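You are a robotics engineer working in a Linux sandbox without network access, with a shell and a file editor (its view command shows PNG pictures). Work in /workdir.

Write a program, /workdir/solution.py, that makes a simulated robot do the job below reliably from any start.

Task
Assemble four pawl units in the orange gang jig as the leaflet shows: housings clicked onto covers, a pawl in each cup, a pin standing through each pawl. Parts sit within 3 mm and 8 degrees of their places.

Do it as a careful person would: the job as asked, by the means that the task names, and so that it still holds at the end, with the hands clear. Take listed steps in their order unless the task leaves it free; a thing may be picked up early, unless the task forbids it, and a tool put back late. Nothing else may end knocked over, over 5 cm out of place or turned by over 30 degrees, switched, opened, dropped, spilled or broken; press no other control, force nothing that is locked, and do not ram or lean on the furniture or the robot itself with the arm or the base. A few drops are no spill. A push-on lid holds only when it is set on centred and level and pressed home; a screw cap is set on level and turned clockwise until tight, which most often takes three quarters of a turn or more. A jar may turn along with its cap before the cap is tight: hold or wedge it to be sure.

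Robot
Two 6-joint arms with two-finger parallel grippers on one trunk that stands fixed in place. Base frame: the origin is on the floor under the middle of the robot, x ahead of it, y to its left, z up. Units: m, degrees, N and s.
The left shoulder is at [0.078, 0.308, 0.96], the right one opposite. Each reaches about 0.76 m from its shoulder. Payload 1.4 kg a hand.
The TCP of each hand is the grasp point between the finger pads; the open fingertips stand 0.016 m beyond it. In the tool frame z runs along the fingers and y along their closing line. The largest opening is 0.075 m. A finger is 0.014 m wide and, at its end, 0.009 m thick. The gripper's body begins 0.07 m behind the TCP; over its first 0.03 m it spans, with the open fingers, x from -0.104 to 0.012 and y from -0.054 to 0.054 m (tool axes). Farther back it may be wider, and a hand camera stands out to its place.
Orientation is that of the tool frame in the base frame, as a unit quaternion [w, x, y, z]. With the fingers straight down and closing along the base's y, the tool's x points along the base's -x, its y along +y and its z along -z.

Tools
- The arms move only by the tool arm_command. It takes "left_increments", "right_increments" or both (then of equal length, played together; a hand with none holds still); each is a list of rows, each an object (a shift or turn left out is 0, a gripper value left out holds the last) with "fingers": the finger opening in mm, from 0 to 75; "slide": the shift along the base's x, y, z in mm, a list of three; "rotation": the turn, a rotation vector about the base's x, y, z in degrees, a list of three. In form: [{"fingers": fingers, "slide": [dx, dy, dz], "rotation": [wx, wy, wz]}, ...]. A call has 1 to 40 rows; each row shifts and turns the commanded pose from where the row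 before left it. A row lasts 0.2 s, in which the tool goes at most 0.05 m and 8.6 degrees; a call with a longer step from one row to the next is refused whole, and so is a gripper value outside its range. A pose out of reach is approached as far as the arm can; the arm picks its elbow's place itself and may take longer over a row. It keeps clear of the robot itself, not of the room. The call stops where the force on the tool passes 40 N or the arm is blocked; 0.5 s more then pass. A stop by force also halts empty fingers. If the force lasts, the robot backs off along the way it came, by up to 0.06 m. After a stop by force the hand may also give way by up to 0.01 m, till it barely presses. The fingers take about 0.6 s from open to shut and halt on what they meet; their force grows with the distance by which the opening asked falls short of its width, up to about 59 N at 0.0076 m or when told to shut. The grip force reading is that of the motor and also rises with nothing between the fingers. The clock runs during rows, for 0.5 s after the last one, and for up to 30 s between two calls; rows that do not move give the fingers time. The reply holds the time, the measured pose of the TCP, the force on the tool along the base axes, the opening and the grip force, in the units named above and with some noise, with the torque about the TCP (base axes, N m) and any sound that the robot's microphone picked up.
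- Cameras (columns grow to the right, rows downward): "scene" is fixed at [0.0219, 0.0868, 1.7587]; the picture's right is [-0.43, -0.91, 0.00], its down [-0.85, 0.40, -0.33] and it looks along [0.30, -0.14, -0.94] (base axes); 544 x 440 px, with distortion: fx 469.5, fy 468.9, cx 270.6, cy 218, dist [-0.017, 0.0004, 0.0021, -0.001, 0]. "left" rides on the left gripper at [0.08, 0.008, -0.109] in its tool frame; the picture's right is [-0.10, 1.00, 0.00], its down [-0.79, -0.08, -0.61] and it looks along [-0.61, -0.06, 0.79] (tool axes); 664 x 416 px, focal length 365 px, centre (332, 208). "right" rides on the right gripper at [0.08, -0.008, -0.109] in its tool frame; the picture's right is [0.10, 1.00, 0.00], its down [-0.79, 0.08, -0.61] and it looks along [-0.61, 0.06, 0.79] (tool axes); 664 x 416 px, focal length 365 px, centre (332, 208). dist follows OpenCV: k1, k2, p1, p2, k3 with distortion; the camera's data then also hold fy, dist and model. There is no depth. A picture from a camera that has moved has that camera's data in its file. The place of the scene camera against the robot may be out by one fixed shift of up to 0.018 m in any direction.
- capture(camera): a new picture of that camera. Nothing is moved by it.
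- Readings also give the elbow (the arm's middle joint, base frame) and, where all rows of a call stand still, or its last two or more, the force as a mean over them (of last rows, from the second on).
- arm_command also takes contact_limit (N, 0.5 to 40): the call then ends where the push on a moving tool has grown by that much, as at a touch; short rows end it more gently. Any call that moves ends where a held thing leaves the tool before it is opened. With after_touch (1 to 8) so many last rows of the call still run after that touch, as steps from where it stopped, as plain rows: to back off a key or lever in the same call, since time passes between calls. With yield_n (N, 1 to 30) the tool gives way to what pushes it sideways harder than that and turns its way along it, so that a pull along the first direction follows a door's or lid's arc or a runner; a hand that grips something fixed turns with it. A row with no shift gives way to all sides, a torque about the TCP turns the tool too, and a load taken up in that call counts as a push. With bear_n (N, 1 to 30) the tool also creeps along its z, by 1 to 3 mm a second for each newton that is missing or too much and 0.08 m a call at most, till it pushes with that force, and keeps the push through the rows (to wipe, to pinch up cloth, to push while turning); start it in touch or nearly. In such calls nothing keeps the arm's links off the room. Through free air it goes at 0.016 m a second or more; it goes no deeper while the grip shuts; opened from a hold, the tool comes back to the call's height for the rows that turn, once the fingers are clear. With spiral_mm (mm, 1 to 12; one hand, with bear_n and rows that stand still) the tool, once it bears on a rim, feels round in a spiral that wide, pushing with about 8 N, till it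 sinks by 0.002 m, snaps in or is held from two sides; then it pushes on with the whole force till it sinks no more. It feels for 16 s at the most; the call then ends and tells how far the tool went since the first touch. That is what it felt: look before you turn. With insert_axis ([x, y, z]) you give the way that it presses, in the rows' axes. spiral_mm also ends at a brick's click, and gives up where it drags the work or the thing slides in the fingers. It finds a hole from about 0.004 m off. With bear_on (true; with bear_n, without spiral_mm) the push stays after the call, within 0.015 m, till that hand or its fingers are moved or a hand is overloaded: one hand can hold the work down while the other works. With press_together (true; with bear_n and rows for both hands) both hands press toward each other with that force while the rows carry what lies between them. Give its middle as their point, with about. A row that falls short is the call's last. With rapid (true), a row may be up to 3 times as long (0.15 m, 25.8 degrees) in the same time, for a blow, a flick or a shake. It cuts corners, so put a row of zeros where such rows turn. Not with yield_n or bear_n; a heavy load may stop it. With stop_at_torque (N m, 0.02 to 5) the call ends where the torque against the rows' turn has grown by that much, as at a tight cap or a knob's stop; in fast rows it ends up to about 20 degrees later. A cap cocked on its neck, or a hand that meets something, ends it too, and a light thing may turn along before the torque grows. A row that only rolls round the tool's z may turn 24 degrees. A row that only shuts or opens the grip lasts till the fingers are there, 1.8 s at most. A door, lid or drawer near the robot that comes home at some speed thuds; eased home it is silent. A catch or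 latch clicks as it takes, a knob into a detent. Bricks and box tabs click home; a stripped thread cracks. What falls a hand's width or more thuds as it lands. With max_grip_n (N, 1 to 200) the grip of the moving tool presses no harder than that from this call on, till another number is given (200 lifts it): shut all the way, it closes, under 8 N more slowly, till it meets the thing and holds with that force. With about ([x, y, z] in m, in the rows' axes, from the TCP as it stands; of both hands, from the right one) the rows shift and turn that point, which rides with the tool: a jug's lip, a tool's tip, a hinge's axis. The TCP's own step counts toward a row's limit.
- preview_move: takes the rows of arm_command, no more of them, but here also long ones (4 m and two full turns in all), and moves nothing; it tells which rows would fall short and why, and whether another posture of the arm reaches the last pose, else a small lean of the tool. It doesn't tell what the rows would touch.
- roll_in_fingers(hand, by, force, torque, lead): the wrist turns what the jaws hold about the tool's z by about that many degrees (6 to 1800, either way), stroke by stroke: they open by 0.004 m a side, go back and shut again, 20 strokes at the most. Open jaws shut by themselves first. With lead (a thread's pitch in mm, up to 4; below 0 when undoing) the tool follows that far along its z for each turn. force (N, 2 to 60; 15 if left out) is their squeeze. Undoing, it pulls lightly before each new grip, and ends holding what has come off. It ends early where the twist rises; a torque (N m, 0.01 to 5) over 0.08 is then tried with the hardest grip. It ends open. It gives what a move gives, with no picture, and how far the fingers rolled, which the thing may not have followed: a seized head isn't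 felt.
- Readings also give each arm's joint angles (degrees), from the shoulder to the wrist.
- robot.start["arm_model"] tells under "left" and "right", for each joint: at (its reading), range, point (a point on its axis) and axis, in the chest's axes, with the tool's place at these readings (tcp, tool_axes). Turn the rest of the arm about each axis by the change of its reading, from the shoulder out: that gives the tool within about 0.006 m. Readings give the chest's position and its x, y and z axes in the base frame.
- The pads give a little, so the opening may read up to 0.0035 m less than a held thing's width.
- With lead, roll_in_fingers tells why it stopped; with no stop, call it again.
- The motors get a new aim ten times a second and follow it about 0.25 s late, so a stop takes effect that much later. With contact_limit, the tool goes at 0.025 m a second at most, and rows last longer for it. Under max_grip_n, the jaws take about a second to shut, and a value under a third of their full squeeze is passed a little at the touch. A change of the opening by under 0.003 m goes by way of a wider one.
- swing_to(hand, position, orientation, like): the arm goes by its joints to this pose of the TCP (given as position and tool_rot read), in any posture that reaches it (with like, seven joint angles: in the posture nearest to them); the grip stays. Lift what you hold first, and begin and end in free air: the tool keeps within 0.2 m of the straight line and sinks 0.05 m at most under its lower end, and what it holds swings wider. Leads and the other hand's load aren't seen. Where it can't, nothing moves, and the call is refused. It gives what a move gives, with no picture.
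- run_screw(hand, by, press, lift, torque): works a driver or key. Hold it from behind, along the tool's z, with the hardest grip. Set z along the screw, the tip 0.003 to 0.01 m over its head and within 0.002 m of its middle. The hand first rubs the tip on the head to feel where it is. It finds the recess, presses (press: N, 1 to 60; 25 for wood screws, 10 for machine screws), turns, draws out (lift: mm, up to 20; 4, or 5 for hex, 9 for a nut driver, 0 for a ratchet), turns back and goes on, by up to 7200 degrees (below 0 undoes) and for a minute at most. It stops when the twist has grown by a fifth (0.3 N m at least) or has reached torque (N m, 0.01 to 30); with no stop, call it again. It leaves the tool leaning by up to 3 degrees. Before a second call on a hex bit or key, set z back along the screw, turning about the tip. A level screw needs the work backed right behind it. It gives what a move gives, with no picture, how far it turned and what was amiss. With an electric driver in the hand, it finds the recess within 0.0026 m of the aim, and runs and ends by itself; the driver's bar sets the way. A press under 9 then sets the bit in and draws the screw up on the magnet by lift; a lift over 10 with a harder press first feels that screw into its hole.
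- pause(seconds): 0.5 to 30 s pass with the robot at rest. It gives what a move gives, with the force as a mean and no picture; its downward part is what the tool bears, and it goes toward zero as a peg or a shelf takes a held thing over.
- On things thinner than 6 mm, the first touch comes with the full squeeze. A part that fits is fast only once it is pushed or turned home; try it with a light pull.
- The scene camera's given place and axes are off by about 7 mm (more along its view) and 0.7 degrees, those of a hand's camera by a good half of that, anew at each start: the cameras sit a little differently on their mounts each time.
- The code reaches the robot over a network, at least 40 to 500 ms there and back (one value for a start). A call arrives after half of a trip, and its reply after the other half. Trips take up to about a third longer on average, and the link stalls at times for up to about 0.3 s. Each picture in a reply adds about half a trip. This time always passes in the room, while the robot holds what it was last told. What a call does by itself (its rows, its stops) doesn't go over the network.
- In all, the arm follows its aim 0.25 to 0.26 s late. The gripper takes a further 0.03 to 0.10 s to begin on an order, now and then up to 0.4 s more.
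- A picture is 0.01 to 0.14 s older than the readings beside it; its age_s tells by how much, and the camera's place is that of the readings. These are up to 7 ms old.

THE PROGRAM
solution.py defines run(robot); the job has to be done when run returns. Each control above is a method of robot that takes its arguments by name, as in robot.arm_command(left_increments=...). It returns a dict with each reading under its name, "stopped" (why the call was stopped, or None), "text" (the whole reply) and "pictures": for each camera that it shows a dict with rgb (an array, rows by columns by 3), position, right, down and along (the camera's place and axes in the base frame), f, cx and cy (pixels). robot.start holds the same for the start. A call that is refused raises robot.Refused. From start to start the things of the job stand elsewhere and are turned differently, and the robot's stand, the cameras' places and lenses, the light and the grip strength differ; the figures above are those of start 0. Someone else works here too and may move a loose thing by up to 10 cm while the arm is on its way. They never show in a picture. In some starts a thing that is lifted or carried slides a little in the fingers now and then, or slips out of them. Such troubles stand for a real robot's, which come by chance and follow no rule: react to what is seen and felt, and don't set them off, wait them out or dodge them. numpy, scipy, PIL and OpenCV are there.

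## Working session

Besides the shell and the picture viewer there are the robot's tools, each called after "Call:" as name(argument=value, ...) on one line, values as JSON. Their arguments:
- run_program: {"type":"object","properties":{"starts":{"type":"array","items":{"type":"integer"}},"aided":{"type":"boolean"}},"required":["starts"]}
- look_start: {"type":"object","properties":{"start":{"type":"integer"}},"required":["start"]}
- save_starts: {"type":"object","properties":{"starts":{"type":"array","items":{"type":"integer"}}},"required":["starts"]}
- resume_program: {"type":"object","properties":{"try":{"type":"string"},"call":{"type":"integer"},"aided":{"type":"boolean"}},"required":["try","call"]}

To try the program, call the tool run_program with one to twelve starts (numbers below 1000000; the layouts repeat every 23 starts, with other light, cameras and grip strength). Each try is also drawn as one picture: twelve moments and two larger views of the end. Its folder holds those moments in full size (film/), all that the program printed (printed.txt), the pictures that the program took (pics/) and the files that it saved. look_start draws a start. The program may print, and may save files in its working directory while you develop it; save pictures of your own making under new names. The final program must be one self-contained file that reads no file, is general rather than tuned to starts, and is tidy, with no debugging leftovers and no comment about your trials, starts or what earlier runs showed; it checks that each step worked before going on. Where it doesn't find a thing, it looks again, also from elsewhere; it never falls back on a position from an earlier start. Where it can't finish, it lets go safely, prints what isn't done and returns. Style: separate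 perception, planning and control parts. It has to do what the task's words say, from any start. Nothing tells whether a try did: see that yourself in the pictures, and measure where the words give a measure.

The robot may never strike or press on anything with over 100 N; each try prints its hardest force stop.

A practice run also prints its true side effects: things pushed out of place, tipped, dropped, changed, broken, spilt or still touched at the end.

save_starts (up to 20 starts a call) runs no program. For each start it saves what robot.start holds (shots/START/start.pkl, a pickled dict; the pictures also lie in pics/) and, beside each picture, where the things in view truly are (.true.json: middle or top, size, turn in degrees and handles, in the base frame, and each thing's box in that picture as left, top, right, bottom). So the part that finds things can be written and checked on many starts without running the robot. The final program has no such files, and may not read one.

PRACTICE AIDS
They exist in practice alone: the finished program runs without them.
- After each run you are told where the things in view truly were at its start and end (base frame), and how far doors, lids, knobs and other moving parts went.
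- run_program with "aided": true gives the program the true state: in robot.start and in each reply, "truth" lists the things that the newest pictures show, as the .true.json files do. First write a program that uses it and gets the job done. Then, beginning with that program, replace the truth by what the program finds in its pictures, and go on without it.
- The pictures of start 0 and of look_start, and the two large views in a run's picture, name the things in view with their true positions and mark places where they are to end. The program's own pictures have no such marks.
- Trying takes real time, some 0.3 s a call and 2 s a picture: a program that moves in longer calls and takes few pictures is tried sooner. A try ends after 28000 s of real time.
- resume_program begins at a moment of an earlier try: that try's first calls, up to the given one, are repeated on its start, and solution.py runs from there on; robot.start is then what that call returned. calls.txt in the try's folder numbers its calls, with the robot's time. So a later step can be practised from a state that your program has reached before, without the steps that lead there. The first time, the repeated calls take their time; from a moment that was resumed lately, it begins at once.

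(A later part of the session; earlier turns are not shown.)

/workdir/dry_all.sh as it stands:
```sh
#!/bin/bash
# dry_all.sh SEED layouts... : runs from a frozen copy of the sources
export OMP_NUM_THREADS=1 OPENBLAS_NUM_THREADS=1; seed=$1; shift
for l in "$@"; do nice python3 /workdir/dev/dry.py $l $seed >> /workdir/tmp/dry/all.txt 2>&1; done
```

```bash
cd /workdir && cat src/h_arm.py src/i_job.py
```

```text
# ============================================================================
# Control
# ============================================================================

class Trouble(Exception):
    """A step did not work out; the job goes on from what is seen next."""


class Lag:
    """How far the joints rest behind their command.

    Its terms are an offset of the commanded pose as it is reckoned here, each joint's friction, and
    the friction's growth with load. The robot scatters each call's command anew.
    """

    SCATTER = spread(0.55, 0.13)

    def __init__(self, chain):
        self.chain = chain
        self.terms = np.r_[np.zeros(6), 0.16, 0.18, 0.22, 0.22, 0.25, 0.2, 0, 0.024, np.zeros(4)] * DEG
        self.cov = np.diag(np.repeat([0, 0.06 * DEG, 0.008 * DEG], 6) ** 2)
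        self.doubt(0.2, 0.05)

    def doubt(self, shift, angle):
        self.cov[:6, :6] += spread(shift, angle)

    def causes(self, joints, directions):
        return np.c_[np.linalg.inv(self.chain.jacobian(joints)), np.diag(directions),
                     np.diag(directions * np.abs(self.chain.loads(joints)))]

    def predict(self, joints, directions):
        """The lag of joints that have moved in the given directions; with none, the middle of their friction."""
        return self.causes(joints, directions) @ self.terms

    def learn(self, joints, steps, lags):
        """Takes in the lags of the joints that have clearly moved."""
        moved = np.abs(steps) > 0.5 * DEG
        causes = self.causes(joints, np.sign(steps))[moved]
        noise = causes[:, :6] @ self.SCATTER @ causes[:, :6].T + (0.08 * DEG) ** 2 * np.eye(len(causes))
        gain = self.cov @ causes.T @ np.linalg.inv(causes @ self.cov @ causes.T + noise)
        self.terms += gain @ np.clip(lags[moved] - causes @ self.terms, -DEG, DEG)
        self.cov -= gain @ causes @ self.cov
        self.doubt(0.03, 0.01)


class Arm:
    """Moves one hand to true poses, making up for the soft joints."""

    SHOULDER, WRIST = 1, [3, 4]

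    def __init__(self, robot, scene, side):
        self.robot, self.scene, self.side, self.rig = robot, scene, side, scene.rigs[side]
        self.aim = self.sent = tool_pose(robot.start, side)
        self.lag, self.parked, self.snaps, self.gripped = Lag(self.rig.chain), False, 0, 0.0

    def command(self, rows, **options):
        try:
            reply = self.robot.arm_command(**{self.side + "_increments": rows}, **options)
        except self.robot.Refused as refusal:
            self.aim = self.sent
            raise Trouble("a move was refused: %s" % refusal) from refusal
        self.sent = self.aim
        self.rig.read(reply)
        self.snaps += "snap" in reply["text"]
        if reply["stopped"] or "out of reach" in reply["text"]:
            self.aim = self.sent = tool_pose(reply, self.side)
            self.lag.doubt(3, 0.5)
            raise Trouble("the arm was stopped: %s" % (reply["stopped"] or "out of reach"))
        return reply

    def lost_hold(self):
        return self.rig.width < max(self.gripped - 2.5, 0.9)

    def look(self):
        return self.scene.observe(self.side, self.robot.capture(camera=self.side)["pictures"][self.side])

    def aim_for(self, joints, directions):
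        return self.rig.chain.forward(joints + self.lag.predict(joints, directions))

    def nudge(self, steps, rows=(), **options):
        """Moves some joints a little, and leaves the others in the middle of their friction."""
        self.command(self.rows_to(self.aim_for(self.rig.joints + steps, np.sign(steps))) + list(rows), **options)

    def fingers(self, width, **options):
        self.nudge(np.zeros(6), [{"fingers": float(width)}], **options)

    def path(self, end, straight, pace):
        """Postures from here to `end` that start and stop gently, at most `pace` millimetres apart."""
        chain, start = self.rig.chain, self.rig.joints
        first, last = chain.forward(start), chain.forward(end)
        for count in itertools.count(3):
            shares = np.sin(np.linspace(0, np.pi / 2, count + 1))[:, None] ** 2
            postures = start + shares * (end - start)
            if straight:
                turns = Rotation.from_rotvec(shares * rotvec(inv(first) @ last)).as_matrix()
                line = chain.inverse(pose(first[:3, 3] + shares * (last - first)[:3, 3], first[:3, :3] @ turns))
                postures += np.nan_to_num(line - line[0] - shares * (line[-1] - line[0]))
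            tools = chain.forward(postures)
            steps = inv(tools[:-1]) @ tools[1:]
            if np.linalg.norm(steps[:, :3, 3], axis=1).max() < pace \
                    and np.linalg.norm(rotvec(steps), axis=1).max() < min(7.2, pace / 3) * DEG:
                return postures[1:]

    def move(self, tool, straight=True, pace=15, touching=False):
        """Goes to a pose. A move that may end `touching` something tells nothing of the joints' lag."""
        chain, start, end = self.rig.chain, self.rig.joints, self.rig.posture(tool)
        if not chain.slack(end) > 0.5:
            raise Trouble("a pose is out of reach")
        directions = np.sign(end - start) * (np.abs(end - start) > 0.04 * DEG)
        rows = [row for posture in self.path(end, straight, pace)
                for row in self.rows_to(self.aim_for(posture, directions))]
        commanded, self.parked = end + self.lag.predict(end, directions), False
        for first in range(0, len(rows), 39):
            reply = self.command(rows[first:first + 39] + [{}])
        if not touching:
            self.lag.learn(end, end - start, commanded - self.rig.joints)
        return reply

    def rows_to(self, aim):
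        """Rows that take the commanded pose to a new one, in the robot's own smallest steps."""
        slide, rotation = (aim - self.aim)[:3, 3], rotvec(aim @ inv(self.aim)) / DEG
        count = int(max(np.linalg.norm(slide) / 49, np.linalg.norm(rotation) / 8.5)) + 1
        slide, rotation = np.round(slide / count, 1), np.round(rotation / count, 2)
        self.aim = pose(self.aim[:3, 3] + count * slide, rot(count * rotation * DEG) @ self.aim[:3, :3])
        return [{"slide": slide.tolist(), "rotation": rotation.tolist()} for _ in range(count)]

    def shift(self, offset, rows=1):
        """Shifts the commanded pose as it stands, so that each joint keeps its lag."""
        self.command([row for _ in range(rows) for row in self.rows_to(pose(offset / rows) @ self.aim)])

    def levers(self, point):
        """How far a point of the tool shifts with each joint."""
        return self.rig.chain.jacobian(self.rig.links(self.rig.joints), point)[:3]

    def centre(self, target, point, across):
        """Turns the wrist till the shoulder alone would swing a point of the tool within `across` of a target."""
        tries = 0
        for _ in range(12):
            levers, miss = self.levers(point), target - apply(self.rig.tool(), point)
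            wrist = np.linalg.solve(levers[:, [self.SHOULDER, *self.WRIST]], miss)[1:]
            offs = np.abs(wrist) * np.linalg.norm(levers[:, self.WRIST], axis=0)
            if np.linalg.norm(offs) < across or tries > 5:
                break
            steps, before = np.zeros(6), self.rig.joints
            steps[self.WRIST] = (offs > 0.6 * across) * (0.7 * wrist + 0.05 * DEG * tries * np.sign(wrist))
            self.nudge(steps)
            tries = 0 if (self.rig.joints - before) @ unit(steps) > 0.06 * DEG else tries + 1

    def swing(self, level, point, along):
        """Moves the shoulder alone till a point of the tool is within `along` of a level.

        Returns whether it got there; where something holds it up, it stays in light touch with that.
        """
        lead = 0.0
        for _ in range(14):
            miss = level - apply(self.rig.tool(), point)[2]
            if abs(miss) < along or lead > 3.5:
                break
            self.nudge(np.eye(6)[self.SHOULDER] * (0.6 * miss + lead * np.sign(miss)) / self.levers(point)[2, self.SHOULDER])
            left = level - apply(self.rig.tool(), point)[2]
            lead = 0.0 if abs(left - miss) > 0.7 else lead + 0.25 + lead / 2
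        return lead <= 3.5

    def creep(self, tool, point, across, along):
        """Brings a point of the tool to within `across` and `along` the vertical of where a pose has it.

        Each joint's friction makes a short move by all of them stray, so wrist and shoulder take
        turns. Returns whether nothing held the hand up.
        """
        target, centred = apply(tool, point), False
        for _ in range(10):
            height = apply(self.rig.tool(), point)[2] - target[2]
            if abs(height) < along + 0.3 * centred:
                if centred:
                    break
                self.centre(target + height * UP, point, across)
                centred = True
            else:
                drop = height / np.ceil(abs(height) / 3.5)
                if not centred:
                    self.centre(target + (height - drop / 2) * UP, point, max(across, 0.8))
                if not self.swing(target[2] + height - drop, point, along if drop == height else 1.5):
                    return False
        return True

    def travel(self, tool, fingers=None):
        """Goes to a pose over and around whatever is in the way."""
        tools = plan_transit(self.scene, self.rig, tool)
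        if tools is None:
            raise Trouble("no clear way was found")
        for waypoint in tools:
            far = np.linalg.norm((waypoint - self.rig.tool())[:2, 3]) > 10 or apart(waypoint, self.rig.tool())[1] > 5
            self.move(waypoint, not far, 42 if far else 25)
        if fingers is not None and abs(fingers - self.rig.width) > 1:
            self.fingers(fingers)

    def park(self):
        if not self.parked:
            self.travel(parking_pose(self.scene, self.rig))
            self.parked = True


class Lookout:
    """Takes the cameras to where they are needed, and finds things."""

    # The hand's yaw and tilt for a series of pictures from different directions.
    ANGLES = ((0, -10), (50, 10), (-50, 10), (0, 25), (85, -5), (-85, -5), (25, 0))

    def __init__(self, robot):
        self.scene = Scene(robot.start)
        self.arms = {side: Arm(robot, self.scene, side) for side in SIDES}
        self.leads, self.rounds = collections.defaultdict(list), 0

    def use(self, side):
        """An arm, once the other one is out of its way."""
        for other in self.arms.values():
            if other.side != side:
                other.park()
        return self.arms[side]

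    def view(self, target, distance, **wishes):
        """A picture of a point, by whichever arm can take it best; None if neither can."""
        plans = {side: plan_view(self.scene, rig, target, distance, **wishes) for side, rig in self.scene.rigs.items()}
        side = min(plans, key=lambda side: plans[side][0] + 3 * self.arms[side].parked
                   - self.scene.rigs[side].outward * target[1] / 100)
        return self.view_from(side, plans[side][1])

    def view_from(self, side, tool):
        if tool is None:
            return None
        arm = self.use(side)
        if plan_transit(self.scene, arm.rig, tool) is None:
            return None
        arm.travel(tool, fingers=75)
        return arm.look()

    def close_views(self, target, distance, count, first=0):
        """Pictures of a point from several directions."""
        views = []
        for yaw, tilt in np.roll(self.ANGLES, -first, 0)[:count]:
            seen_along = [unit(target - view.pose[:3, 3]) for view in views]
            views += filter(None, [self.view(target, distance, yaw=yaw, tilt=tilt, avoid=seen_along)])
        return views

    def lacks(self, *kinds):
        return any(len(self.scene.all(kind)) < (len(STATIONS) if kind in PARTS else 1) for kind in kinds)

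    def sweep(self, places, distance, yaw=0, kinds=None):
        """Looks at places (x, y to the arm's own side) with each arm; given kinds, only while one is lacking."""
        for side, rig in self.scene.rigs.items():
            for x, y in places:
                if kinds is None or self.lacks(*kinds):
                    target = np.array([x, rig.outward * y, 0])
                    view = self.view_from(side, plan_view(self.scene, rig, target, distance, rig.outward * yaw)[1])
                    if view:
                        discover(self.scene, view)

    def survey(self):
        """Finds the fixtures, covers and housings, and notes where the small parts should be."""
        scene = self.scene
        for arm in self.arms.values():
            discover(scene, arm.look())
        self.sweep(((340, 380), (340, 60), (480, 120), (500, 380), (660, 330), (660, 60)), 340)
        if not scene.one("leaflet"):
            discover_leaflet(scene, scene.views)
        self.search_bench("jig", "strip", "rack", "cover", "housing")
        if self.lacks("jig", "strip", "rack"):
            raise Trouble("the jig, the pawls' strip or the pins' rack was not found")
        self.leads["pawl"] = [apply(scene.one("strip").pose, (-5, y, 10)) for y in (-40, 40)]
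        for y in SLOTS:
            scene.put_on(Body("pin", None), scene.one("rack"), flat_pose(0, y, RACK_FLOOR), spread(0.3, (1.5, 1.5, 0)))

    def search_bench(self, *kinds):
        for yaw in (-40, 40):
            self.sweep(grid((300, 450, 600, 740), (0, 220, 440)), 280, yaw + 15 * (self.rounds % 3), kinds)

    def search_around(self, kind, place):
        if kind == "pawl":
            discover_pawls(self.scene, self.close_views(place, 185, 3, self.rounds), place, 110)
        elif kind == "pin":
            discover_pins(self.scene, self.close_views(place, 185, 2, self.rounds))
        else:
            for yaw, tilt in np.roll(self.ANGLES, -self.rounds, 0)[:3]:
                view = self.lacks(kind) and self.view(place * (1, 1, 0), 300, yaw=yaw, tilt=tilt)
                if view:
                    discover(self.scene, view)

    def search(self, kind, widely):
        """Looks for the unknown parts of a kind where they were last seen or should be, or else all over."""
        leads, self.leads[kind] = self.leads[kind], []
        for place in leads:
            if self.lacks(kind):
                self.search_around(kind, place)
        if not (widely and self.lacks(kind)):
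            return
        self.rounds += 1
        if kind == "pawl":
            strip, jig = self.scene.one("strip"), self.scene.one("jig")
            places = [*grid(range(290, 720, 140), range(-420, 600, 140), [10]), jig.pose[:3, 3] + 26 * UP]
            places.sort(key=lambda place: np.linalg.norm(place - [strip.middle, *leads][-1]))
            for place in [*leads, *apply(strip.pose, grid([0], SLOTS, [10])), *places]:
                if self.lacks(kind):
                    self.search_around(kind, place)
        elif kind == "pin":
            for place in apply(self.scene.one("rack").pose, grid([0], SLOTS, [20])):
                if self.lacks(kind):
                    self.search_around(kind, place)
        else:
            self.search_bench(kind)

    def lose(self, part):
        """Forgets a part, and notes where to look for it."""
        self.leads[part.kind].append(part.middle if part.middle[2] < 70 else part.middle * (1, 1, 0) + 10 * UP)
        self.scene.forget(part)

    def check_doubts(self):
        """Has a good look at each loose part that the latest pictures did not show where it was."""
        for part in [part for part in self.scene.standing() if part.loose and part.misses > 1]:
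            views = self.close_views(part.middle, 185 if part.small else 260, 2)
            if views and not any(view.scores.get(part, (0, 0))[0] > part.least_share + 0.1 for view in views):
                self.lose(part)
            part.misses = 0
```

```bash
cd /workdir && cat src/j_hands.py src/k_job.py
```

```text
class Handler:
    """Picks parts up and sets them down, steering by the hand's camera."""

    HOVER = {"cover": 45, "housing": 45, "pawl": 32, "pin": 32}
    GRIP = {"cover": 25, "housing": 30, "pawl": 25, "pin": 45}
    # Where a part is aimed on each try, in millimetres along and across the pads.
    SEARCH = ((0, 0), (0, 0), (0.9, 0), (-0.9, 0), (0, 0.7), (0, -0.7), (1.7, 0), (-1.7, 0), (0, 0))

    def __init__(self, lookout):
        self.lookout, self.scene = lookout, lookout.scene

    def watch(self, arm, touched=(), force=0.3):
        """Takes a picture, allowing that the load and the bodies that it may have touched have moved."""
        if arm.rig.held:
            if arm.lost_hold():
                raise Trouble("the %s has left the fingers" % arm.rig.held.kind)
            self.scene.stir(arm.rig, force * np.array([0.3, 0.1, 0.3]), force * np.array([0.5, 1.5, 0.5]))
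        for body in touched:
            self.scene.belief.loosen(body, force ** 2 * spread(0.6, (1.2, 1.2, 4 if body.small else 2)))
        return arm.look()

    def steer(self, arm, wanted, point, across, along, touched=()):
        """Brings a point of the tool to where `wanted`, the tool's pose by the newest picture, has it."""
        for _ in range(4):
            miss = apply(arm.rig.tool(), point) - apply(wanted(), point)
            if np.linalg.norm(miss[:2]) < across and abs(miss[2]) < along:
                return
            free = arm.creep(wanted(), point, 0.8 * across, 0.8 * along)
            self.watch(arm, touched)
            if not free:
                return

    def confirm(self, arm, part):
        """Takes a picture, which must show a part where it is thought to be."""
        share, length = arm.look().scores.get(part, (0, 0))
        if share < part.least_share and length > 30:
            self.lookout.lose(part)
            raise Trouble("a %s is not where it was" % part.kind)

    def grip(self, part, move, suits=lambda rig: True):
        """Closes the hand on a part, and does so again while the grip is shallow or isn't one that `suits`."""
        arm = self.lookout.use(move.side)
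        rig, opening = arm.rig, approach_width(move.grasp.width)

        def grasp(lift=0):
            return raised(part.pose @ move.grasp.pose, lift)

        arm.travel(grasp(self.HOVER[part.kind]), opening)
        self.confirm(arm, part)
        for last_try in (False, False, True):
            arm.move(grasp(12 if part.small else 18), pace=7)
            self.confirm(arm, part)
            arm.move(grasp(3 if part.small else 1.5), pace=7)
            arm.look()
            self.steer(arm, grasp, FINGERTIP * UP, *((1.3, 1.0) if part.small else (1.8, 1.6)))
            arm.fingers(0, max_grip_n=self.GRIP[part.kind])
            rig.unsettle(0.3)
            if rig.width > 1 and abs(rig.width - move.grasp.width + 1) < (2.2 if part.small else 3.5):
                self.scene.grab(rig, part, move.grasp)
                arm.gripped = rig.width
                self.watch(arm)
                shortfall = -(inv(move.grasp.settled) @ tool_for(rig, np.eye(4)))[2, 3]
                if last_try or shortfall < (2 if part.small else 3.5) and suits(rig):
                    return arm
                self.scene.let_go(rig, 0.5, 2)
            self.scene.belief.loosen(part, spread(0.7, 2))
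            arm.fingers(opening)
        raise Trouble("the fingers did not get hold of a %s" % part.kind)

    def lift(self, arm, height):
        for tool in drawn_back(arm.rig, arm.rig.tool(), (0, 5, 12, 25, 50), height)[:1]:
            arm.move(tool, pace=8)

    def pick(self, part, move, suits):
        arm = self.grip(part, move, suits)
        self.lift(arm, self.HOVER[part.kind])
        self.watch(arm)
        return arm

    def line_up(self, arm, place, across, touched):
        """Brings the load to the pose that `place` gives by the newest picture."""
        rig = arm.rig
        if np.any(np.greater(apart(tool_for(rig, place()), rig.tool()), (30, 15))):
            arm.travel(tool_for(rig, raised(place(), 22)))
            self.watch(arm, touched)
        for _ in range(2):
            arm.move(tool_for(rig, raised(place(), 1)), pace=7)
            self.watch(arm, touched)
            if np.all(np.less(apart(tool_for(rig, place()), rig.tool()), (5, 2.5))):
                break
        self.steer(arm, lambda: tool_for(rig, place()), foot_of(rig), across, 2, touched)

    def sink(self, arm, place, across, touched):
        """Lowers the load to a pose, or till it touches, and looks."""
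        rig = arm.rig
        if rig.held.small:
            arm.creep(tool_for(rig, place), foot_of(rig), across, 0.7)
        else:
            arm.move(tool_for(rig, raised(place, -1.5)), pace=4, touching=True)
        rig.unsettle(0.5)
        self.watch(arm, touched, 1)

    def aims(self, arm, tries):
        """Small shifts of a pose, one for each try."""
        for offset in self.SEARCH[:tries]:
            yield pose(arm.rig.tool()[:3, :2] @ offset * (1, 1, 0) * (1 if arm.rig.held.small else 1.5))

    def lower(self, arm, place, entry, across, play, touched=(), tries=6):
        """Lines the load up at the height `entry` over its place, and brings it down to within `play` of that."""
        for shift in self.aims(arm, tries):
            self.line_up(arm, lambda: shift @ raised(place(), entry), across, touched)
            self.sink(arm, shift @ place(), across, touched)
            height = (load_pose(arm.rig) - place())[2, 3]
            if height < play and tilt_of(inv(place()) @ load_pose(arm.rig)) < 8:
                return True
            self.lift(arm, max(entry - height, 0) + 6)
            self.watch(arm, touched, 1)
        return False

    def thread(self, arm, place, pawl, housing):
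        """Leads a pin through a pawl's bore, and with the pawl on into the hole in the cup's floor.

        The tip is first held on the camera's sight line to the bore, where it shows against the dark hub.
        """
        rig, mouth, touched = arm.rig, SEATS["pawl"] + PAWL_HEIGHT - SEATS["pin"], (pawl, housing)

        def bore(height):
            return pose(0.75 * (apply(pawl.pose, PAWL_HEIGHT * UP) - place()[:3, 3]) * (1, 1, 0) + height * UP) @ place()

        def foot():
            return (inv(place()) @ load_pose(rig))[:3, 3]

        def entered():
            return foot()[2] < mouth - 3 and np.hypot(*(load_pose(rig) - bore(0))[:2, 3]) < 2.6

        def at(frame):
            return tool_for(rig, shift @ frame)

        for attempt, shift in enumerate(self.aims(arm, len(self.SEARCH))):
            if not entered():
                eye = inv(rig.held.pose)[:3, 3]
                self.line_up(arm, lambda: bore(mouth) @ pose(4.5 * eye / eye[2]), 2.5, touched)
                self.steer(arm, lambda: at(bore(mouth + 2.8)), foot_of(rig), 0.8, 1.3, touched)
                self.sink(arm, shift @ bore(mouth - 5.5), 0.8, touched)
            if entered():
                self.steer(arm, lambda: at(raised(place(), mouth - 6)), foot_of(rig), 0.7, 2.2, touched)
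                self.sink(arm, shift @ raised(place(), -0.8), 0.7, touched)
                if foot()[2] < 3.6 and entered():
                    return True
            height = mouth - 6 if entered() and attempt % 3 < 2 else mouth + 4
            arm.creep(raised(rig.tool(), height - foot()[2]), foot_of(rig), 1.5, 1.2)
            self.watch(arm, touched, 1)
        return False

    def press(self, arm):
        """Bears down on the load, and harder as long as it hasn't snapped home."""
        rest, snaps = arm.aim, arm.snaps
        for needed, depth in ((True, 13), (True, 13), (False, 12), (False, 10)):
            if needed or arm.snaps == snaps:
                arm.shift(-depth * UP, 6)
        arm.shift((rest - arm.aim)[:3, 3], 4)

    def release(self, arm, stroke=np.zeros(3)):
        """Opens the hand, and draws it up and away, after a stroke if one is given."""
        rig, part = arm.rig, arm.rig.held
        self.scene.let_go(rig, 1, 3)
        arm.fingers(release_width(rig.grasp.width) + 2 * (part.kind == "pin"))
        rig.unsettle(0.3)
        if stroke.any():
            arm.move(pose(stroke - 1.5 * UP) @ rig.tool(), pace=3, touching=True)
        self.lift(arm, self.HOVER[part.kind])

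    def shove(self, pawl, stroke):
        arm, planned = self.lookout.use(stroke.side), pawl.middle

        def at(tool, lift=0):
            return pose(pawl.middle - planned + lift * UP) @ tool

        arm.travel(at(stroke.start, 30), 0)
        self.confirm(arm, pawl)
        arm.move(at(stroke.start, 3), pace=7)
        arm.look()
        self.steer(arm, lambda: at(stroke.start), stroke.edge, 2, 0.9)
        self.lookout.lose(pawl)
        arm.shift((stroke.end - stroke.start)[:3, 3], 8)
        self.lift(arm, 30)


class Job:
    """Builds the units in the leaflet's order: all covers, all housings, all pawls, all pins."""

    # How high over its seat a part is lined up, how exactly, and how near to the seat it must then come down.
    ENTRIES = {"cover": (24, 1.4, 2.5), "housing": (17, 1.2, 4), "pawl": (9.5, 0.7, 1.8)}
    # How far a part may end from its seat: sideways and in height (mm), in tilt and in yaw (degrees).
    TOLERANCES = {"cover": (2.6, 1.8, 4, 6.5), "housing": (2.6, 1.5, 4, 6.5), "pawl": (2.7, 1.6, 7, 5),
                  "pin": (2.7, 2.6, 9, 360)}

    def __init__(self, robot):
        self.lookout = Lookout(robot)
        self.scene, self.handler = self.lookout.scene, Handler(self.lookout)
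        self.units, self.twists = [{} for _ in STATIONS], collections.Counter()
        self.shunned, self.troubles = [], []

    def seat(self, kind, station):
        jig = self.scene.one("jig").pose
        if kind in ("cover", "housing"):
            return jig @ flat_pose(*STATIONS[station], SEATS[kind])
        housing = self.units[station]["housing"].pose
        return housing @ flat_pose(*CUP, SEATS[kind], yaw_of(inv(housing) @ jig) / 2)

    def faults(self, part, station):
        """Which of a part's tolerances it is out of at a station."""
        offset = inv(self.seat(part.kind, station)) @ part.pose
        errors = np.hypot(*offset[:2, 3]), offset[2, 3], tilt_of(offset), yaw_of(offset)
        return np.abs(errors) > self.TOLERANCES[part.kind]

    def open_stations(self, kind):
        """The stations that are ready for a part of this kind."""
        return [station for station, unit in enumerate(self.units) if set(unit) == set(PARTS[:PARTS.index(kind)])]

    def crooked_stations(self):
        """The stations whose pawl sits well, but is turned wrongly."""
        return [station for station, unit in enumerate(self.units)
                if "pawl" in unit and self.faults(unit["pawl"], station)[3]]

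    def loose(self, kind):
        return [part for part in self.scene.all(kind) if part.loose]

    def goals(self, part):
        """The ways to leave a part at a free station: (station, pose from the seat), pose and cost of each."""
        ways = [(np.eye(4), 0)]
        if part.kind == "pawl":
            ways = [(pose(drop * UP), (drop / 2.5) ** 2) for drop in (1, 1.8, 2.6, 3.4, 4.2)]
        elif part.kind == "pin":
            ways = [(flat_pose(0, 0, 0, yaw), 0) for yaw in range(0, 360, 15)]
        others = [other for other in self.loose(part.kind) if other is not part]
        rows = [((station, way), self.seat(part.kind, station) @ way, cost)
                for station in self.open_stations(part.kind) for way, cost in ways
                if all(apart(other.pose, self.seat(part.kind, station))[0] > 30 for other in others)]
        return [np.array([row[k] for row in rows], object if k == 0 else float) for k in range(3)]

    def fetch(self, kind):
        """Takes up a loose part and returns the arm and the planned move, or else shoves a pawl."""
        jig = self.scene.one("jig")
        parts = sorted(self.loose(kind), key=lambda part: (part.middle[2] < 30, tilt_of(part.pose) > 12,
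                                                           np.linalg.norm(part.middle - jig.middle)))
        for part in parts:
            _, places, costs = self.goals(part)
            move = len(places) and plan_move(self.scene, part, places, costs, self.shunned)
            if move:
                self.shunned.append((move.side, part.pose @ move.grasp.pose))
                return self.handler.pick(part, move, lambda rig: not move.direct or plan_release(
                    self.scene, rig, places, costs) is not None), move
        if kind == "pawl" and any(self.shove(part, swerves=range(0, 360, 30), depth=5.5) for part in parts):
            return None
        raise Trouble("no %s can be picked up" % kind)

    def shove(self, pawl, **how):
        stroke = plan_shove(self.scene, pawl, self.shunned, **how)
        if stroke:
            self.shunned.append((stroke.side, stroke.start))
            self.handler.shove(pawl, stroke)
        return bool(stroke)

    def set_down(self, arm, wanted=None):
        """Leaves the load at a place on the way, or at any spare place."""
        part, place = arm.rig.held, plan_set_down(self.scene, arm.rig, wanted)
        if place is None:
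            raise Trouble("there is no place to leave the %s" % part.kind)
        self.handler.lower(arm, lambda: place, *((13, 0.8, 3) if part.kind == "pin" else (6, 2.5, 4)), tries=3)
        self.handler.release(arm, stroke_after(place))
        if part.kind == "pawl":
            self.lookout.lose(part)
        else:
            arm.look()

    def insert(self, arm, station, way):
        """Brings the load into its seat; returns whether it got there."""
        kind, unit, snaps = arm.rig.held.kind, self.units[station], arm.snaps

        def place():
            return self.seat(kind, station) @ way

        if kind == "pin":
            return self.handler.thread(arm, place, unit["pawl"], unit["housing"])
        entry, across, play = self.ENTRIES[kind]
        for _ in range(3):
            if not self.handler.lower(arm, place, entry - way[2, 3], across, play, list(unit.values())[-1:]):
                return False
            if kind == "housing":
                self.handler.press(arm)
            if kind != "housing" or arm.snaps > snaps:
                return True
            self.handler.lift(arm, entry)
            self.handler.watch(arm, unit.values(), 1)
        return False

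    def deliver(self, arm, move):
        part = arm.rig.held
        labels, places, costs = self.goals(part)
        index = plan_release(self.scene, arm.rig, places, costs) if move.direct else None
        if index is None:
            return self.set_down(arm, None if move.direct else move.goal)
        station, way = labels[index]
        if not self.insert(arm, station, way):
            raise Trouble("a %s did not go into its place" % part.kind)
        self.handler.release(arm)
        self.units[station][part.kind] = part
        self.examine(station, arm)

    def find_again(self, part, seat, views):
        """Finds a part afresh at its seat, in the given pictures and in more from other sides; None if it isn't there."""
        noise = spread(0.7, (2, 2, 6)) if part.small else spread(1.5, 3)
        for count, group in zip((3, 5), dropped_poses(part.kind, part.pose, seat)):
            if part.small and len(views) < count:
                views += self.lookout.close_views(seat[:3, 3] + 12 * UP, 165, count - len(views), len(views))
            found = self.scene.adopt(views, [(part.kind, guess, noise) for guess in group],
                                     *((0.68, 40) if part.kind == "pin" else (0.55, 60)))
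            if found:
                return found
        return None

    def examine(self, station, arm=None):
        """Checks a station's latest part, and with a pin its pawl. A pawl counts as fitted however it is turned."""
        unit, views = self.units[station], []
        kinds = [kind for kind in ("pin", "pawl") if kind in unit] or [PARTS[len(unit) - 1]]
        for kind in kinds:
            part, seat = unit.pop(kind), self.seat(kind, station)
            self.scene.forget(part)
            if arm and not views:
                views.append(self.handler.watch(arm, [body for body in unit.values() if not body.buried], 1))
            found = self.find_again(part, seat, views)
            if "pin" in unit and not found:
                found = part
                self.scene.put(part, part.pose, spread(0.7, 3))
            if not found:
                self.lookout.leads[kind].append(seat[:3, 3])
            elif "pin" in unit or not self.faults(found, station)[:3 if found.small else 4].any():
                unit[kind], found.loose = found, False
        if "housing" in unit:
            unit["cover"].buried = True
        for kind in set(kinds) - set(unit):
            raise Trouble("a %s does not sit well" % kind)

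    def twist(self, station):
        """Turns a pawl right in its cup."""
        def righted(frame):
            return frame @ flat_pose(0, 0, 0, -yaw_of(inv(self.seat("pawl", station)) @ frame))

        pawl = self.units[station]["pawl"]
        self.twists[station] += 1
        start = raised(pawl.pose, 1)
        move = Router(self.scene, pawl, start, [righted(start)], 0, (), self.shunned).first_move()
        if not move:
            raise Trouble("a pawl cannot be turned in its cup")
        self.shunned.append((move.side, start @ move.grasp.pose))
        arm = self.handler.grip(pawl, move)
        try:
            arm.move(tool_for(arm.rig, righted(load_pose(arm.rig))), touching=True)
        finally:
            self.handler.release(arm)
        self.examine(station, arm)

    def recover(self):
        """Frees both hands: a part that has slipped out is given up for lost, one that is still held is set down."""
        for arm in self.lookout.arms.values():
            rig, part = arm.rig, arm.rig.held
            if part:
                arm.command([{}] * 4)
            if part and arm.lost_hold():
                self.scene.let_go(rig, 1, 3)
                self.lookout.lose(part)
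            if not rig.held and rig.tool()[2, 3] < 100:
                arm.fingers(min(75, rig.width + 6))
            if rig.tool()[2, 3] < 100:
                self.handler.lift(arm, 40)
            if rig.held:
                self.handler.watch(arm, force=2)
                self.set_down(arm)

    def advance(self, kind):
        """Takes one step toward a part of this kind at each station; returns whether there was one to take."""
        patience = 9 if all("pin" in unit for unit in self.units) else 3
        crooked = [station for station in self.crooked_stations() if self.twists[station] < patience]
        if any(rig.held for rig in self.scene.rigs.values()):
            self.recover()
        elif crooked:
            self.twist(crooked[0])
        elif self.open_stations(kind):
            self.lookout.check_doubts()
            for other in PARTS[:max(2, PARTS.index(kind) + 1)]:
                self.lookout.search(other, widely=other == kind and not self.loose(kind))
            fetched = self.fetch(kind)
            if fetched:
                self.deliver(*fetched)
        else:
            return False
        return True

    def repeat(self, step, tries):
        """Repeats a step for as long as it returns true or runs into trouble, but so many times at most."""
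        for _ in range(tries):
            try:
                if not step():
                    return
            except Trouble as trouble:
                if str(trouble) not in self.troubles[-2:]:
                    print("Trouble: %s." % trouble)
                self.troubles.append(str(trouble))
                if step != self.recover:
                    self.repeat(self.recover, 3)

    def assemble(self):
        for kind in PARTS:
            self.repeat(functools.partial(self.advance, kind), 24)

    def report(self):
        for station, unit in enumerate(self.units):
            missing = [kind for kind in PARTS if kind not in unit]
            if missing:
                print("Not done: station %d lacks its %s." % (station + 1, ", ".join(missing)))
        for station in self.crooked_stations():
            print("Not done: the pawl at station %d is turned wrongly." % (station + 1))

    def run(self):
        self.repeat(self.lookout.survey, 3)
        if not self.lookout.lacks("jig", "strip", "rack"):
            self.assemble()
            for station, unit in enumerate(self.units):
                if "pin" in unit:
                    self.repeat(functools.partial(self.examine, station), 1)
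            self.assemble()
        self.repeat(self.recover, 3)
        for arm in self.lookout.arms.values():
            self.repeat(arm.park, 3)
        self.report()


def run(robot):
    Job(robot).run()
```

```bash
cd /workdir && ./mk.sh dev/x4.py && cat dev/x4.py dev/hooks.py mk.sh && rm -f tmp/dry/all.txt && (setsid nohup ./dry_all.sh 1 0 1 2 3 4 5 6 7 8 9 10 11 12 13 14 15 16 17 18 19 20 21 22 >/dev/null 2>&1 &)
```

```text
2761 solution.py
def run(robot):
    J=Job(Spy(robot))
    try: J.run()
    except Exception: traceback.print_exc()
    show(J.scene); dump(J,'state.pkl')
SAVE=True
def tru(name,near):
    c=[t for t in _N['truth'] or [] if name in t['name']]
    if c:
        t=min(c,key=lambda t:np.linalg.norm(np.array(t['centre'])*1000-(0,0,740)-near)); log('   TRUE',t['name'],np.array(t['centre'])*1000-(0,0,740),t['yaw'],t['tilt'],np.array(t['foot_top_z'])*1000-740)
def hook(cls,name,after,before=None):
    f=getattr(cls,name)
    def g(*a,**k):
        b=before(*a,**k) if before else None
        r=f(*a,**k)
        if after: after(b,r,*a,**k)
        return r
    setattr(cls,name,g)
def fmt(x): return f"{x[:3,3].round(1)} yaw {yaw_of(x):.1f} tilt {float(tilt_of(x)):.1f}"
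hook(Arm,'creep',lambda b,r,s,tool,pt,*a:log('creep',r,'n',_N['calls']-b[0],'from',b[1].round(1),'to',(apply(s.rig.tool(),pt)-apply(tool,pt)).round(1)),lambda s,tool,pt,*a:(_N['calls'],apply(s.rig.tool(),pt)-apply(tool,pt)))
def _inh(arm,mv): return (to_twist(inv(mv.grasp.settled)@inv(arm.rig.held.pose)@arm.rig.hand.pose)*[1,1,1,57.3,57.3,57.3]).round(1)
hook(Handler,'grip',lambda b,arm,s,part,mv,*a:log('GRIPPED w',round(arm.rig.width,1),_inh(arm,mv)),
     lambda s,part,mv,*a:log('GRIP',part.kind,fmt(part.pose),mv.side,mv.direct,'w',round(mv.grasp.width),'tip',apply(mv.grasp.settled,FINGERTIP*UP).round(1),'roll',round(apart(mv.grasp.pose,mv.grasp.settled)[1]),'goal',fmt(mv.goal),'lean',round(180-float(tilt_of(part.pose@mv.grasp.pose))),round(180-float(tilt_of(mv.goal@mv.grasp.settled)))))
hook(Handler,'pick',lambda b,arm,s,part,mv,*a:log('PICKED',part.kind,'w',round(arm.rig.width,1),'inhand',_inh(arm,mv)))
hook(Handler,'sink',lambda b,r,s,arm,place,*a:log('DOWN',fmt(inv(place)@load_pose(arm.rig)),'inhand',foot_of(arm.rig).round(1),'w',round(arm.rig.width,1)))
hook(Handler,'shove',None,lambda s,p,st:log('SHOVE',fmt(p.pose),st.side,st.edge,'lean',round(180-float(tilt_of(st.start))),(st.end-st.start)[:3,3]))
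hook(Lookout,'lose',None,lambda s,p:log('LOSE',p.kind,p.middle))
hook(Lookout,'search_around',lambda b,r,s,k,pl:log('SEARCHED',k,pl.round(),[fmt(p.pose) for p in s.scene.all(k) if p not in b]),lambda s,k,pl:s.scene.all(k))
hook(Lookout,'survey',lambda b,r,s:(log('SURVEYED'),show(s.scene)))
def _ex(b,part,s,p0,seat,views):
    v=s.scene.views[-1]
    if part: log('EXAMINED',part.kind,fmt(inv(seat)@part.pose),np.round([x.scores.get(part,(0,0)) for x in views][-1],2),'at',seat[:2,3].round()); tru(part.kind,part.middle)
    else: log('EXAMINED',p0.kind,'NONE')
    if SAVE: os.makedirs('ov',exist_ok=True); cv2.imwrite(f'ov/{_N["calls"]:04d}.jpg',overlay(s.scene,v)[:660],[1,88])
hook(Job,'find_again',_ex)
hook(Job,'twist',None,lambda s,st:log('TWIST',st))
hook(Job,'advance',None,lambda s,k:dump(s,f'ck{_N["calls"]}.pkl') if k in('pawl','pin') or _N['calls']<60 else 0)
hook(Arm,'fingers',lambda b,r,s,w,**k:log('fingers',round(w,1),round(s.rig.width,1),'jitter',(apply(s.rig.tool(),20*UP)-b).round(1)),lambda s,w,**k:apply(s.rig.tool(),20*UP))
hook(Handler,'press',lambda b,r,s,arm:log('PRESSED',arm.snaps-b),lambda s,arm:arm.snaps)
_ad=Scene.adopt
def _adopt(s,views,guesses,*a):
    r=_ad(s,views,guesses,*a)
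    if guesses and guesses[0][0] in('pin','pawl'): log('adopt',guesses[0][0],len(views),len(guesses),r and (fmt(r.pose),np.round(views[-1].scores[r],2)))
    return r
Scene.adopt=_adopt
hook(Trouble,'__init__',None,lambda s,*a:log('TROUBLE',*a))
#!/bin/bash
# mk.sh [experiment]: build solution.py; with an experiment file, add the development wrapper
cd /workdir; cat src/*.py > solution.py
if [ -n "$1" ]; then cat dev/draw.py dev/wrap.py dev/hooks.py "$@" >> solution.py; fi
python3 -m py_compile solution.py && wc -l solution.py
```

Call:
run_program(starts=[94,96,110,112])

```text
start 94: the program ran to its end; ended at 4807 s after 2420 calls; force stops 0; side effects: none; picture: runs/036_start94/film.png
truly, at the start (base frame, m): small cover middle [0.25, -0.191, 0.75], turned 7.0 degrees; hub pawl middle [0.495, 0.254, 0.761], turned -90.0 degrees; pivot pin middle [0.495, -0.184, 0.76], turned -90.0 degrees; small cover middle [0.283, -0.315, 0.75], turned 78.0 degrees; hub pawl middle [0.496, 0.21, 0.761], turned -50.0 degrees; pivot pin middle [0.495, -0.228, 0.76], turned -90.0 degrees; small cover middle [0.483, -0.083, 0.75], turned 86.0 degrees; hub pawl middle [0.497, 0.168, 0.761], turned -10.0 degrees; pivot pin middle [0.495, -0.272, 0.76], turned -90.0 degrees; small cover middle [0.401, -0.3, 0.75], turned 98.0 degrees; hub pawl middle [0.486, 0.132, 0.753], turned 10.0 degrees; pivot pin middle [0.495, -0.316, 0.76], turned -90.0 degrees; small housing middle [0.348, 0.326, 0.757], turned -17.0 degrees; small housing middle [0.26, 0.165, 0.757], turned 79.0 degrees; small housing middle [0.495, 0.015, 0.757], turned -4.0 degrees; small housing middle [0.478, 0.357, 0.757], turned 59.0 degrees
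truly, at the end (base frame, m): small cover middle [0.4, 0.02, 0.767], turned 3.0 degrees; hub pawl middle [0.265, -0.062, 0.791], turned -3.0 degrees; small cover middle [0.296, 0.02, 0.767], turned 0.0 degrees; pivot pin middle [0.317, -0.261, 0.742], turned 157.0 degrees; small cover middle [0.4, -0.08, 0.767], turned 1.0 degrees; hub pawl middle [0.368, 0.035, 0.791], turned 3.0 degrees; pivot pin middle [0.366, 0.035, 0.793], turned 150.0 degrees; small cover middle [0.296, -0.08, 0.767], turned -1.0 degrees; hub pawl middle [0.369, -0.064, 0.791], turned 1.0 degrees; pivot pin middle [0.264, -0.062, 0.793], turned 11.0 degrees; small housing middle [0.291, -0.08, 0.794], turned -1.0 degrees; small housing middle [0.395, -0.08, 0.794], turned 1.0 degrees; small housing middle [0.395, 0.02, 0.794], turned 3.0 degrees; small housing middle [0.291, 0.02, 0.794], turned 0.0 degrees
Trouble: a pin does not sit well.
Trouble: a pin did not go into its place.
Trouble: no clear way was found.
Trouble: no pin can be picked up.
Not done: station 1 lacks its pin.
Not done: station 4 lacks its pin.

start 96: the program ran to its end; ended at 4191 s after 2103 calls; force stops 0; side effects: none; picture: runs/036_start96/film.png
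truly, at the start (base frame, m): small cover middle [0.707, -0.208, 0.75], turned -173.0 degrees; hub pawl middle [0.559, 0.405, 0.753], turned -91.0 degrees; pivot pin middle [0.545, -0.034, 0.76], turned -90.0 degrees; small cover middle [0.359, -0.05, 0.75], turned 113.0 degrees; hub pawl middle [0.533, 0.374, 0.756], turned 146.0 degrees; pivot pin middle [0.545, -0.078, 0.76], turned -90.0 degrees; small cover middle [0.471, -0.053, 0.75], turned -153.0 degrees; hub pawl middle [0.547, 0.318, 0.761], turned -10.0 degrees; pivot pin middle [0.545, -0.122, 0.76], turned -90.0 degrees; small cover middle [0.542, -0.262, 0.75], turned -178.0 degrees; hub pawl middle [0.548, 0.262, 0.753], turned 29.0 degrees; pivot pin middle [0.545, -0.166, 0.76], turned -90.0 degrees; small housing middle [0.284, 0.273, 0.757], turned -164.0 degrees; small housing middle [0.311, 0.444, 0.757], turned -33.0 degrees; small housing middle [0.429, 0.281, 0.757], turned -5.0 degrees; small housing middle [0.455, 0.431, 0.757], turned -48.0 degrees
truly, at the end (base frame, m): small cover middle [0.45, 0.17, 0.767], turned 0.0 degrees; hub pawl middle [0.419, 0.187, 0.791], turned 4.0 degrees; pivot pin middle [0.422, 0.088, 0.792], turned 144.0 degrees; small cover middle [0.346, 0.069, 0.767], turned -1.0 degrees; hub pawl middle [0.315, 0.087, 0.791], turned -1.0 degrees; pivot pin middle [0.313, 0.087, 0.793], turned 135.0 degrees; small cover middle [0.45, 0.07, 0.767], turned 3.0 degrees; hub pawl middle [0.314, 0.185, 0.791], turned 3.0 degrees; pivot pin middle [0.416, 0.085, 0.793], turned -58.0 degrees; small cover middle [0.346, 0.17, 0.767], turned 3.0 degrees; hub pawl middle [0.418, 0.085, 0.791], turned 2.0 degrees; pivot pin middle [0.313, 0.185, 0.793], turned -14.0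 degrees; small housing middle [0.445, 0.069, 0.794], turned 3.0 degrees; small housing middle [0.341, 0.17, 0.794], turned 2.0 degrees; small housing middle [0.445, 0.17, 0.794], turned 1.0 degrees; small housing middle [0.341, 0.07, 0.794], turned -1.0 degrees
Trouble: a housing is not where it was.
Trouble: the fingers did not get hold of a pawl.
Trouble: a pawl is not where it was.
Trouble: a pin does not sit well.
Trouble: no pin can be picked up.
Not done: station 2 lacks its pin.

start 110: the program ran to its end; ended at 4507 s after 2596 calls; force stops 0; side effects: none; picture: runs/036_start110/film.png
truly, at the start (base frame, m): small cover middle [0.319, -0.051, 0.75], turned 65.0 degrees; hub pawl middle [0.545, 0.393, 0.757], turned -98.0 degrees; pivot pin middle [0.545, -0.034, 0.76], turned -90.0 degrees; small cover middle [0.322, -0.165, 0.75], turned -170.0 degrees; hub pawl middle [0.546, 0.361, 0.761], turned -50.0 degrees; pivot pin middle [0.545, -0.078, 0.76], turned -90.0 degrees; small cover middle [0.451, -0.229, 0.75], turned -85.0 degrees; hub pawl middle [0.559, 0.333, 0.753], turned -27.0 degrees; pivot pin middle [0.545, -0.122, 0.76], turned -90.0 degrees; small cover middle [0.442, -0.079, 0.75], turned 112.0 degrees; hub pawl middle [0.547, 0.275, 0.761], turned 30.0 degrees; pivot pin middle [0.545, -0.166, 0.76], turned -90.0 degrees; small housing middle [0.459, 0.523, 0.757], turned -92.0 degrees; small housing middle [0.342, 0.385, 0.757], turned -53.0 degrees; small housing middle [0.535, 0.072, 0.757], turned -175.0 degrees; small housing middle [0.653, 0.449, 0.757], turned -108.0 degrees
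truly, at the end (base frame, m): small cover middle [0.449, 0.071, 0.767], turned 1.0 degrees; hub pawl middle [0.315, 0.087, 0.791], turned -1.0 degrees; pivot pin middle [0.416, 0.087, 0.793], turned -120.0 degrees; small cover middle [0.346, 0.07, 0.767], turned -1.0 degrees; hub pawl middle [0.315, 0.187, 0.791], turned 0.0 degrees; small cover middle [0.45, 0.17, 0.767], turned 2.0 degrees; hub pawl middle [0.418, 0.183, 0.791], turned 1.0 degrees; pivot pin middle [0.313, 0.188, 0.793], turned -34.0 degrees; small cover middle [0.346, 0.17, 0.767], turned 0.0 degrees; hub pawl middle [0.418, 0.087, 0.791], turned 0.0 degrees; pivot pin middle [0.424, 0.196, 0.782], turned -20.0 degrees; small housing middle [0.341, 0.07, 0.794], turned -1.0 degrees; small housing middle [0.444, 0.17, 0.794], turned 3.0 degrees; small housing middle [0.444, 0.07, 0.794], turned 0.0 degrees; small housing middle [0.341, 0.17, 0.794], turned 0.0 degrees
Trouble: a cover is not where it was.
Trouble: a pin is not where it was.
Trouble: a pin does not sit well.
Trouble: no pin can be picked up.
Not done: station 2 lacks its pin.

start 112: the program ran to its end; ended at 2499 s after 1314 calls; force stops 0; side effects: none; picture: runs/036_start112/film.png
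truly, at the start (base frame, m): small cover middle [0.444, -0.111, 0.75], turned 83.0 degrees; hub pawl middle [0.605, 0.297, 0.755], turned -101.0 degrees; pivot pin middle [0.595, -0.134, 0.76], turned -90.0 degrees; small cover middle [0.369, -0.237, 0.75], turned 66.0 degrees; hub pawl middle [0.596, 0.26, 0.761], turned -50.0 degrees; small cover middle [0.474, -0.22, 0.75], turned -89.0 degrees; hub pawl middle [0.597, 0.218, 0.761], turned -10.0 degrees; pivot pin middle [0.595, -0.222, 0.76], turned -90.0 degrees; small cover middle [0.502, -0.373, 0.75], turned 80.0 degrees; hub pawl middle [0.612, 0.17, 0.752], turned 77.0 degrees; pivot pin middle [0.595, -0.266, 0.76], turned -90.0 degrees; small housing middle [0.364, 0.163, 0.757], turned 93.0 degrees; small housing middle [0.338, 0.402, 0.757], turned 80.0 degrees; small housing middle [0.767, 0.279, 0.757], turned -166.0 degrees; small housing middle [0.469, 0.322, 0.757], turned 1.0 degrees
truly, at the end (base frame, m): small cover middle [0.5, -0.031, 0.767], turned 0.0 degrees; hub pawl middle [0.608, 0.296, 0.753], turned -123.0 degrees; small cover middle [0.396, 0.07, 0.767], turned -1.0 degrees; hub pawl middle [0.366, -0.012, 0.791], turned -13.0 degrees; pivot pin middle [0.363, 0.087, 0.793], turned -44.0 degrees; small cover middle [0.396, -0.03, 0.767], turned -2.0 degrees; hub pawl middle [0.47, 0.089, 0.791], turned -6.0 degrees; pivot pin middle [0.428, 0.127, 0.742], turned -100.0 degrees; small cover middle [0.5, 0.07, 0.767], turned -3.0 degrees; hub pawl middle [0.365, 0.087, 0.791], turned -1.0 degrees; pivot pin middle [0.468, 0.089, 0.793], turned -18.0 degrees; small housing middle [0.39, 0.07, 0.794], turned -1.0 degrees; small housing middle [0.495, 0.07, 0.794], turned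 -3.0 degrees; small housing middle [0.767, 0.279, 0.757], turned -166.0 degrees; small housing middle [0.391, -0.03, 0.794], turned -3.0 degrees
Trouble: no housing can be picked up.
Trouble: a pose is out of reach.
Trouble: a pawl is not where it was.
Trouble: a pin is not where it was.
Trouble: a pin does not sit well.
Trouble: the fingers did not get hold of a pawl.
Trouble: no housing can be picked up.
Not done: station 1 lacks its housing, pawl, pin.
Not done: the pawl at station 3 is turned wrongly.
```

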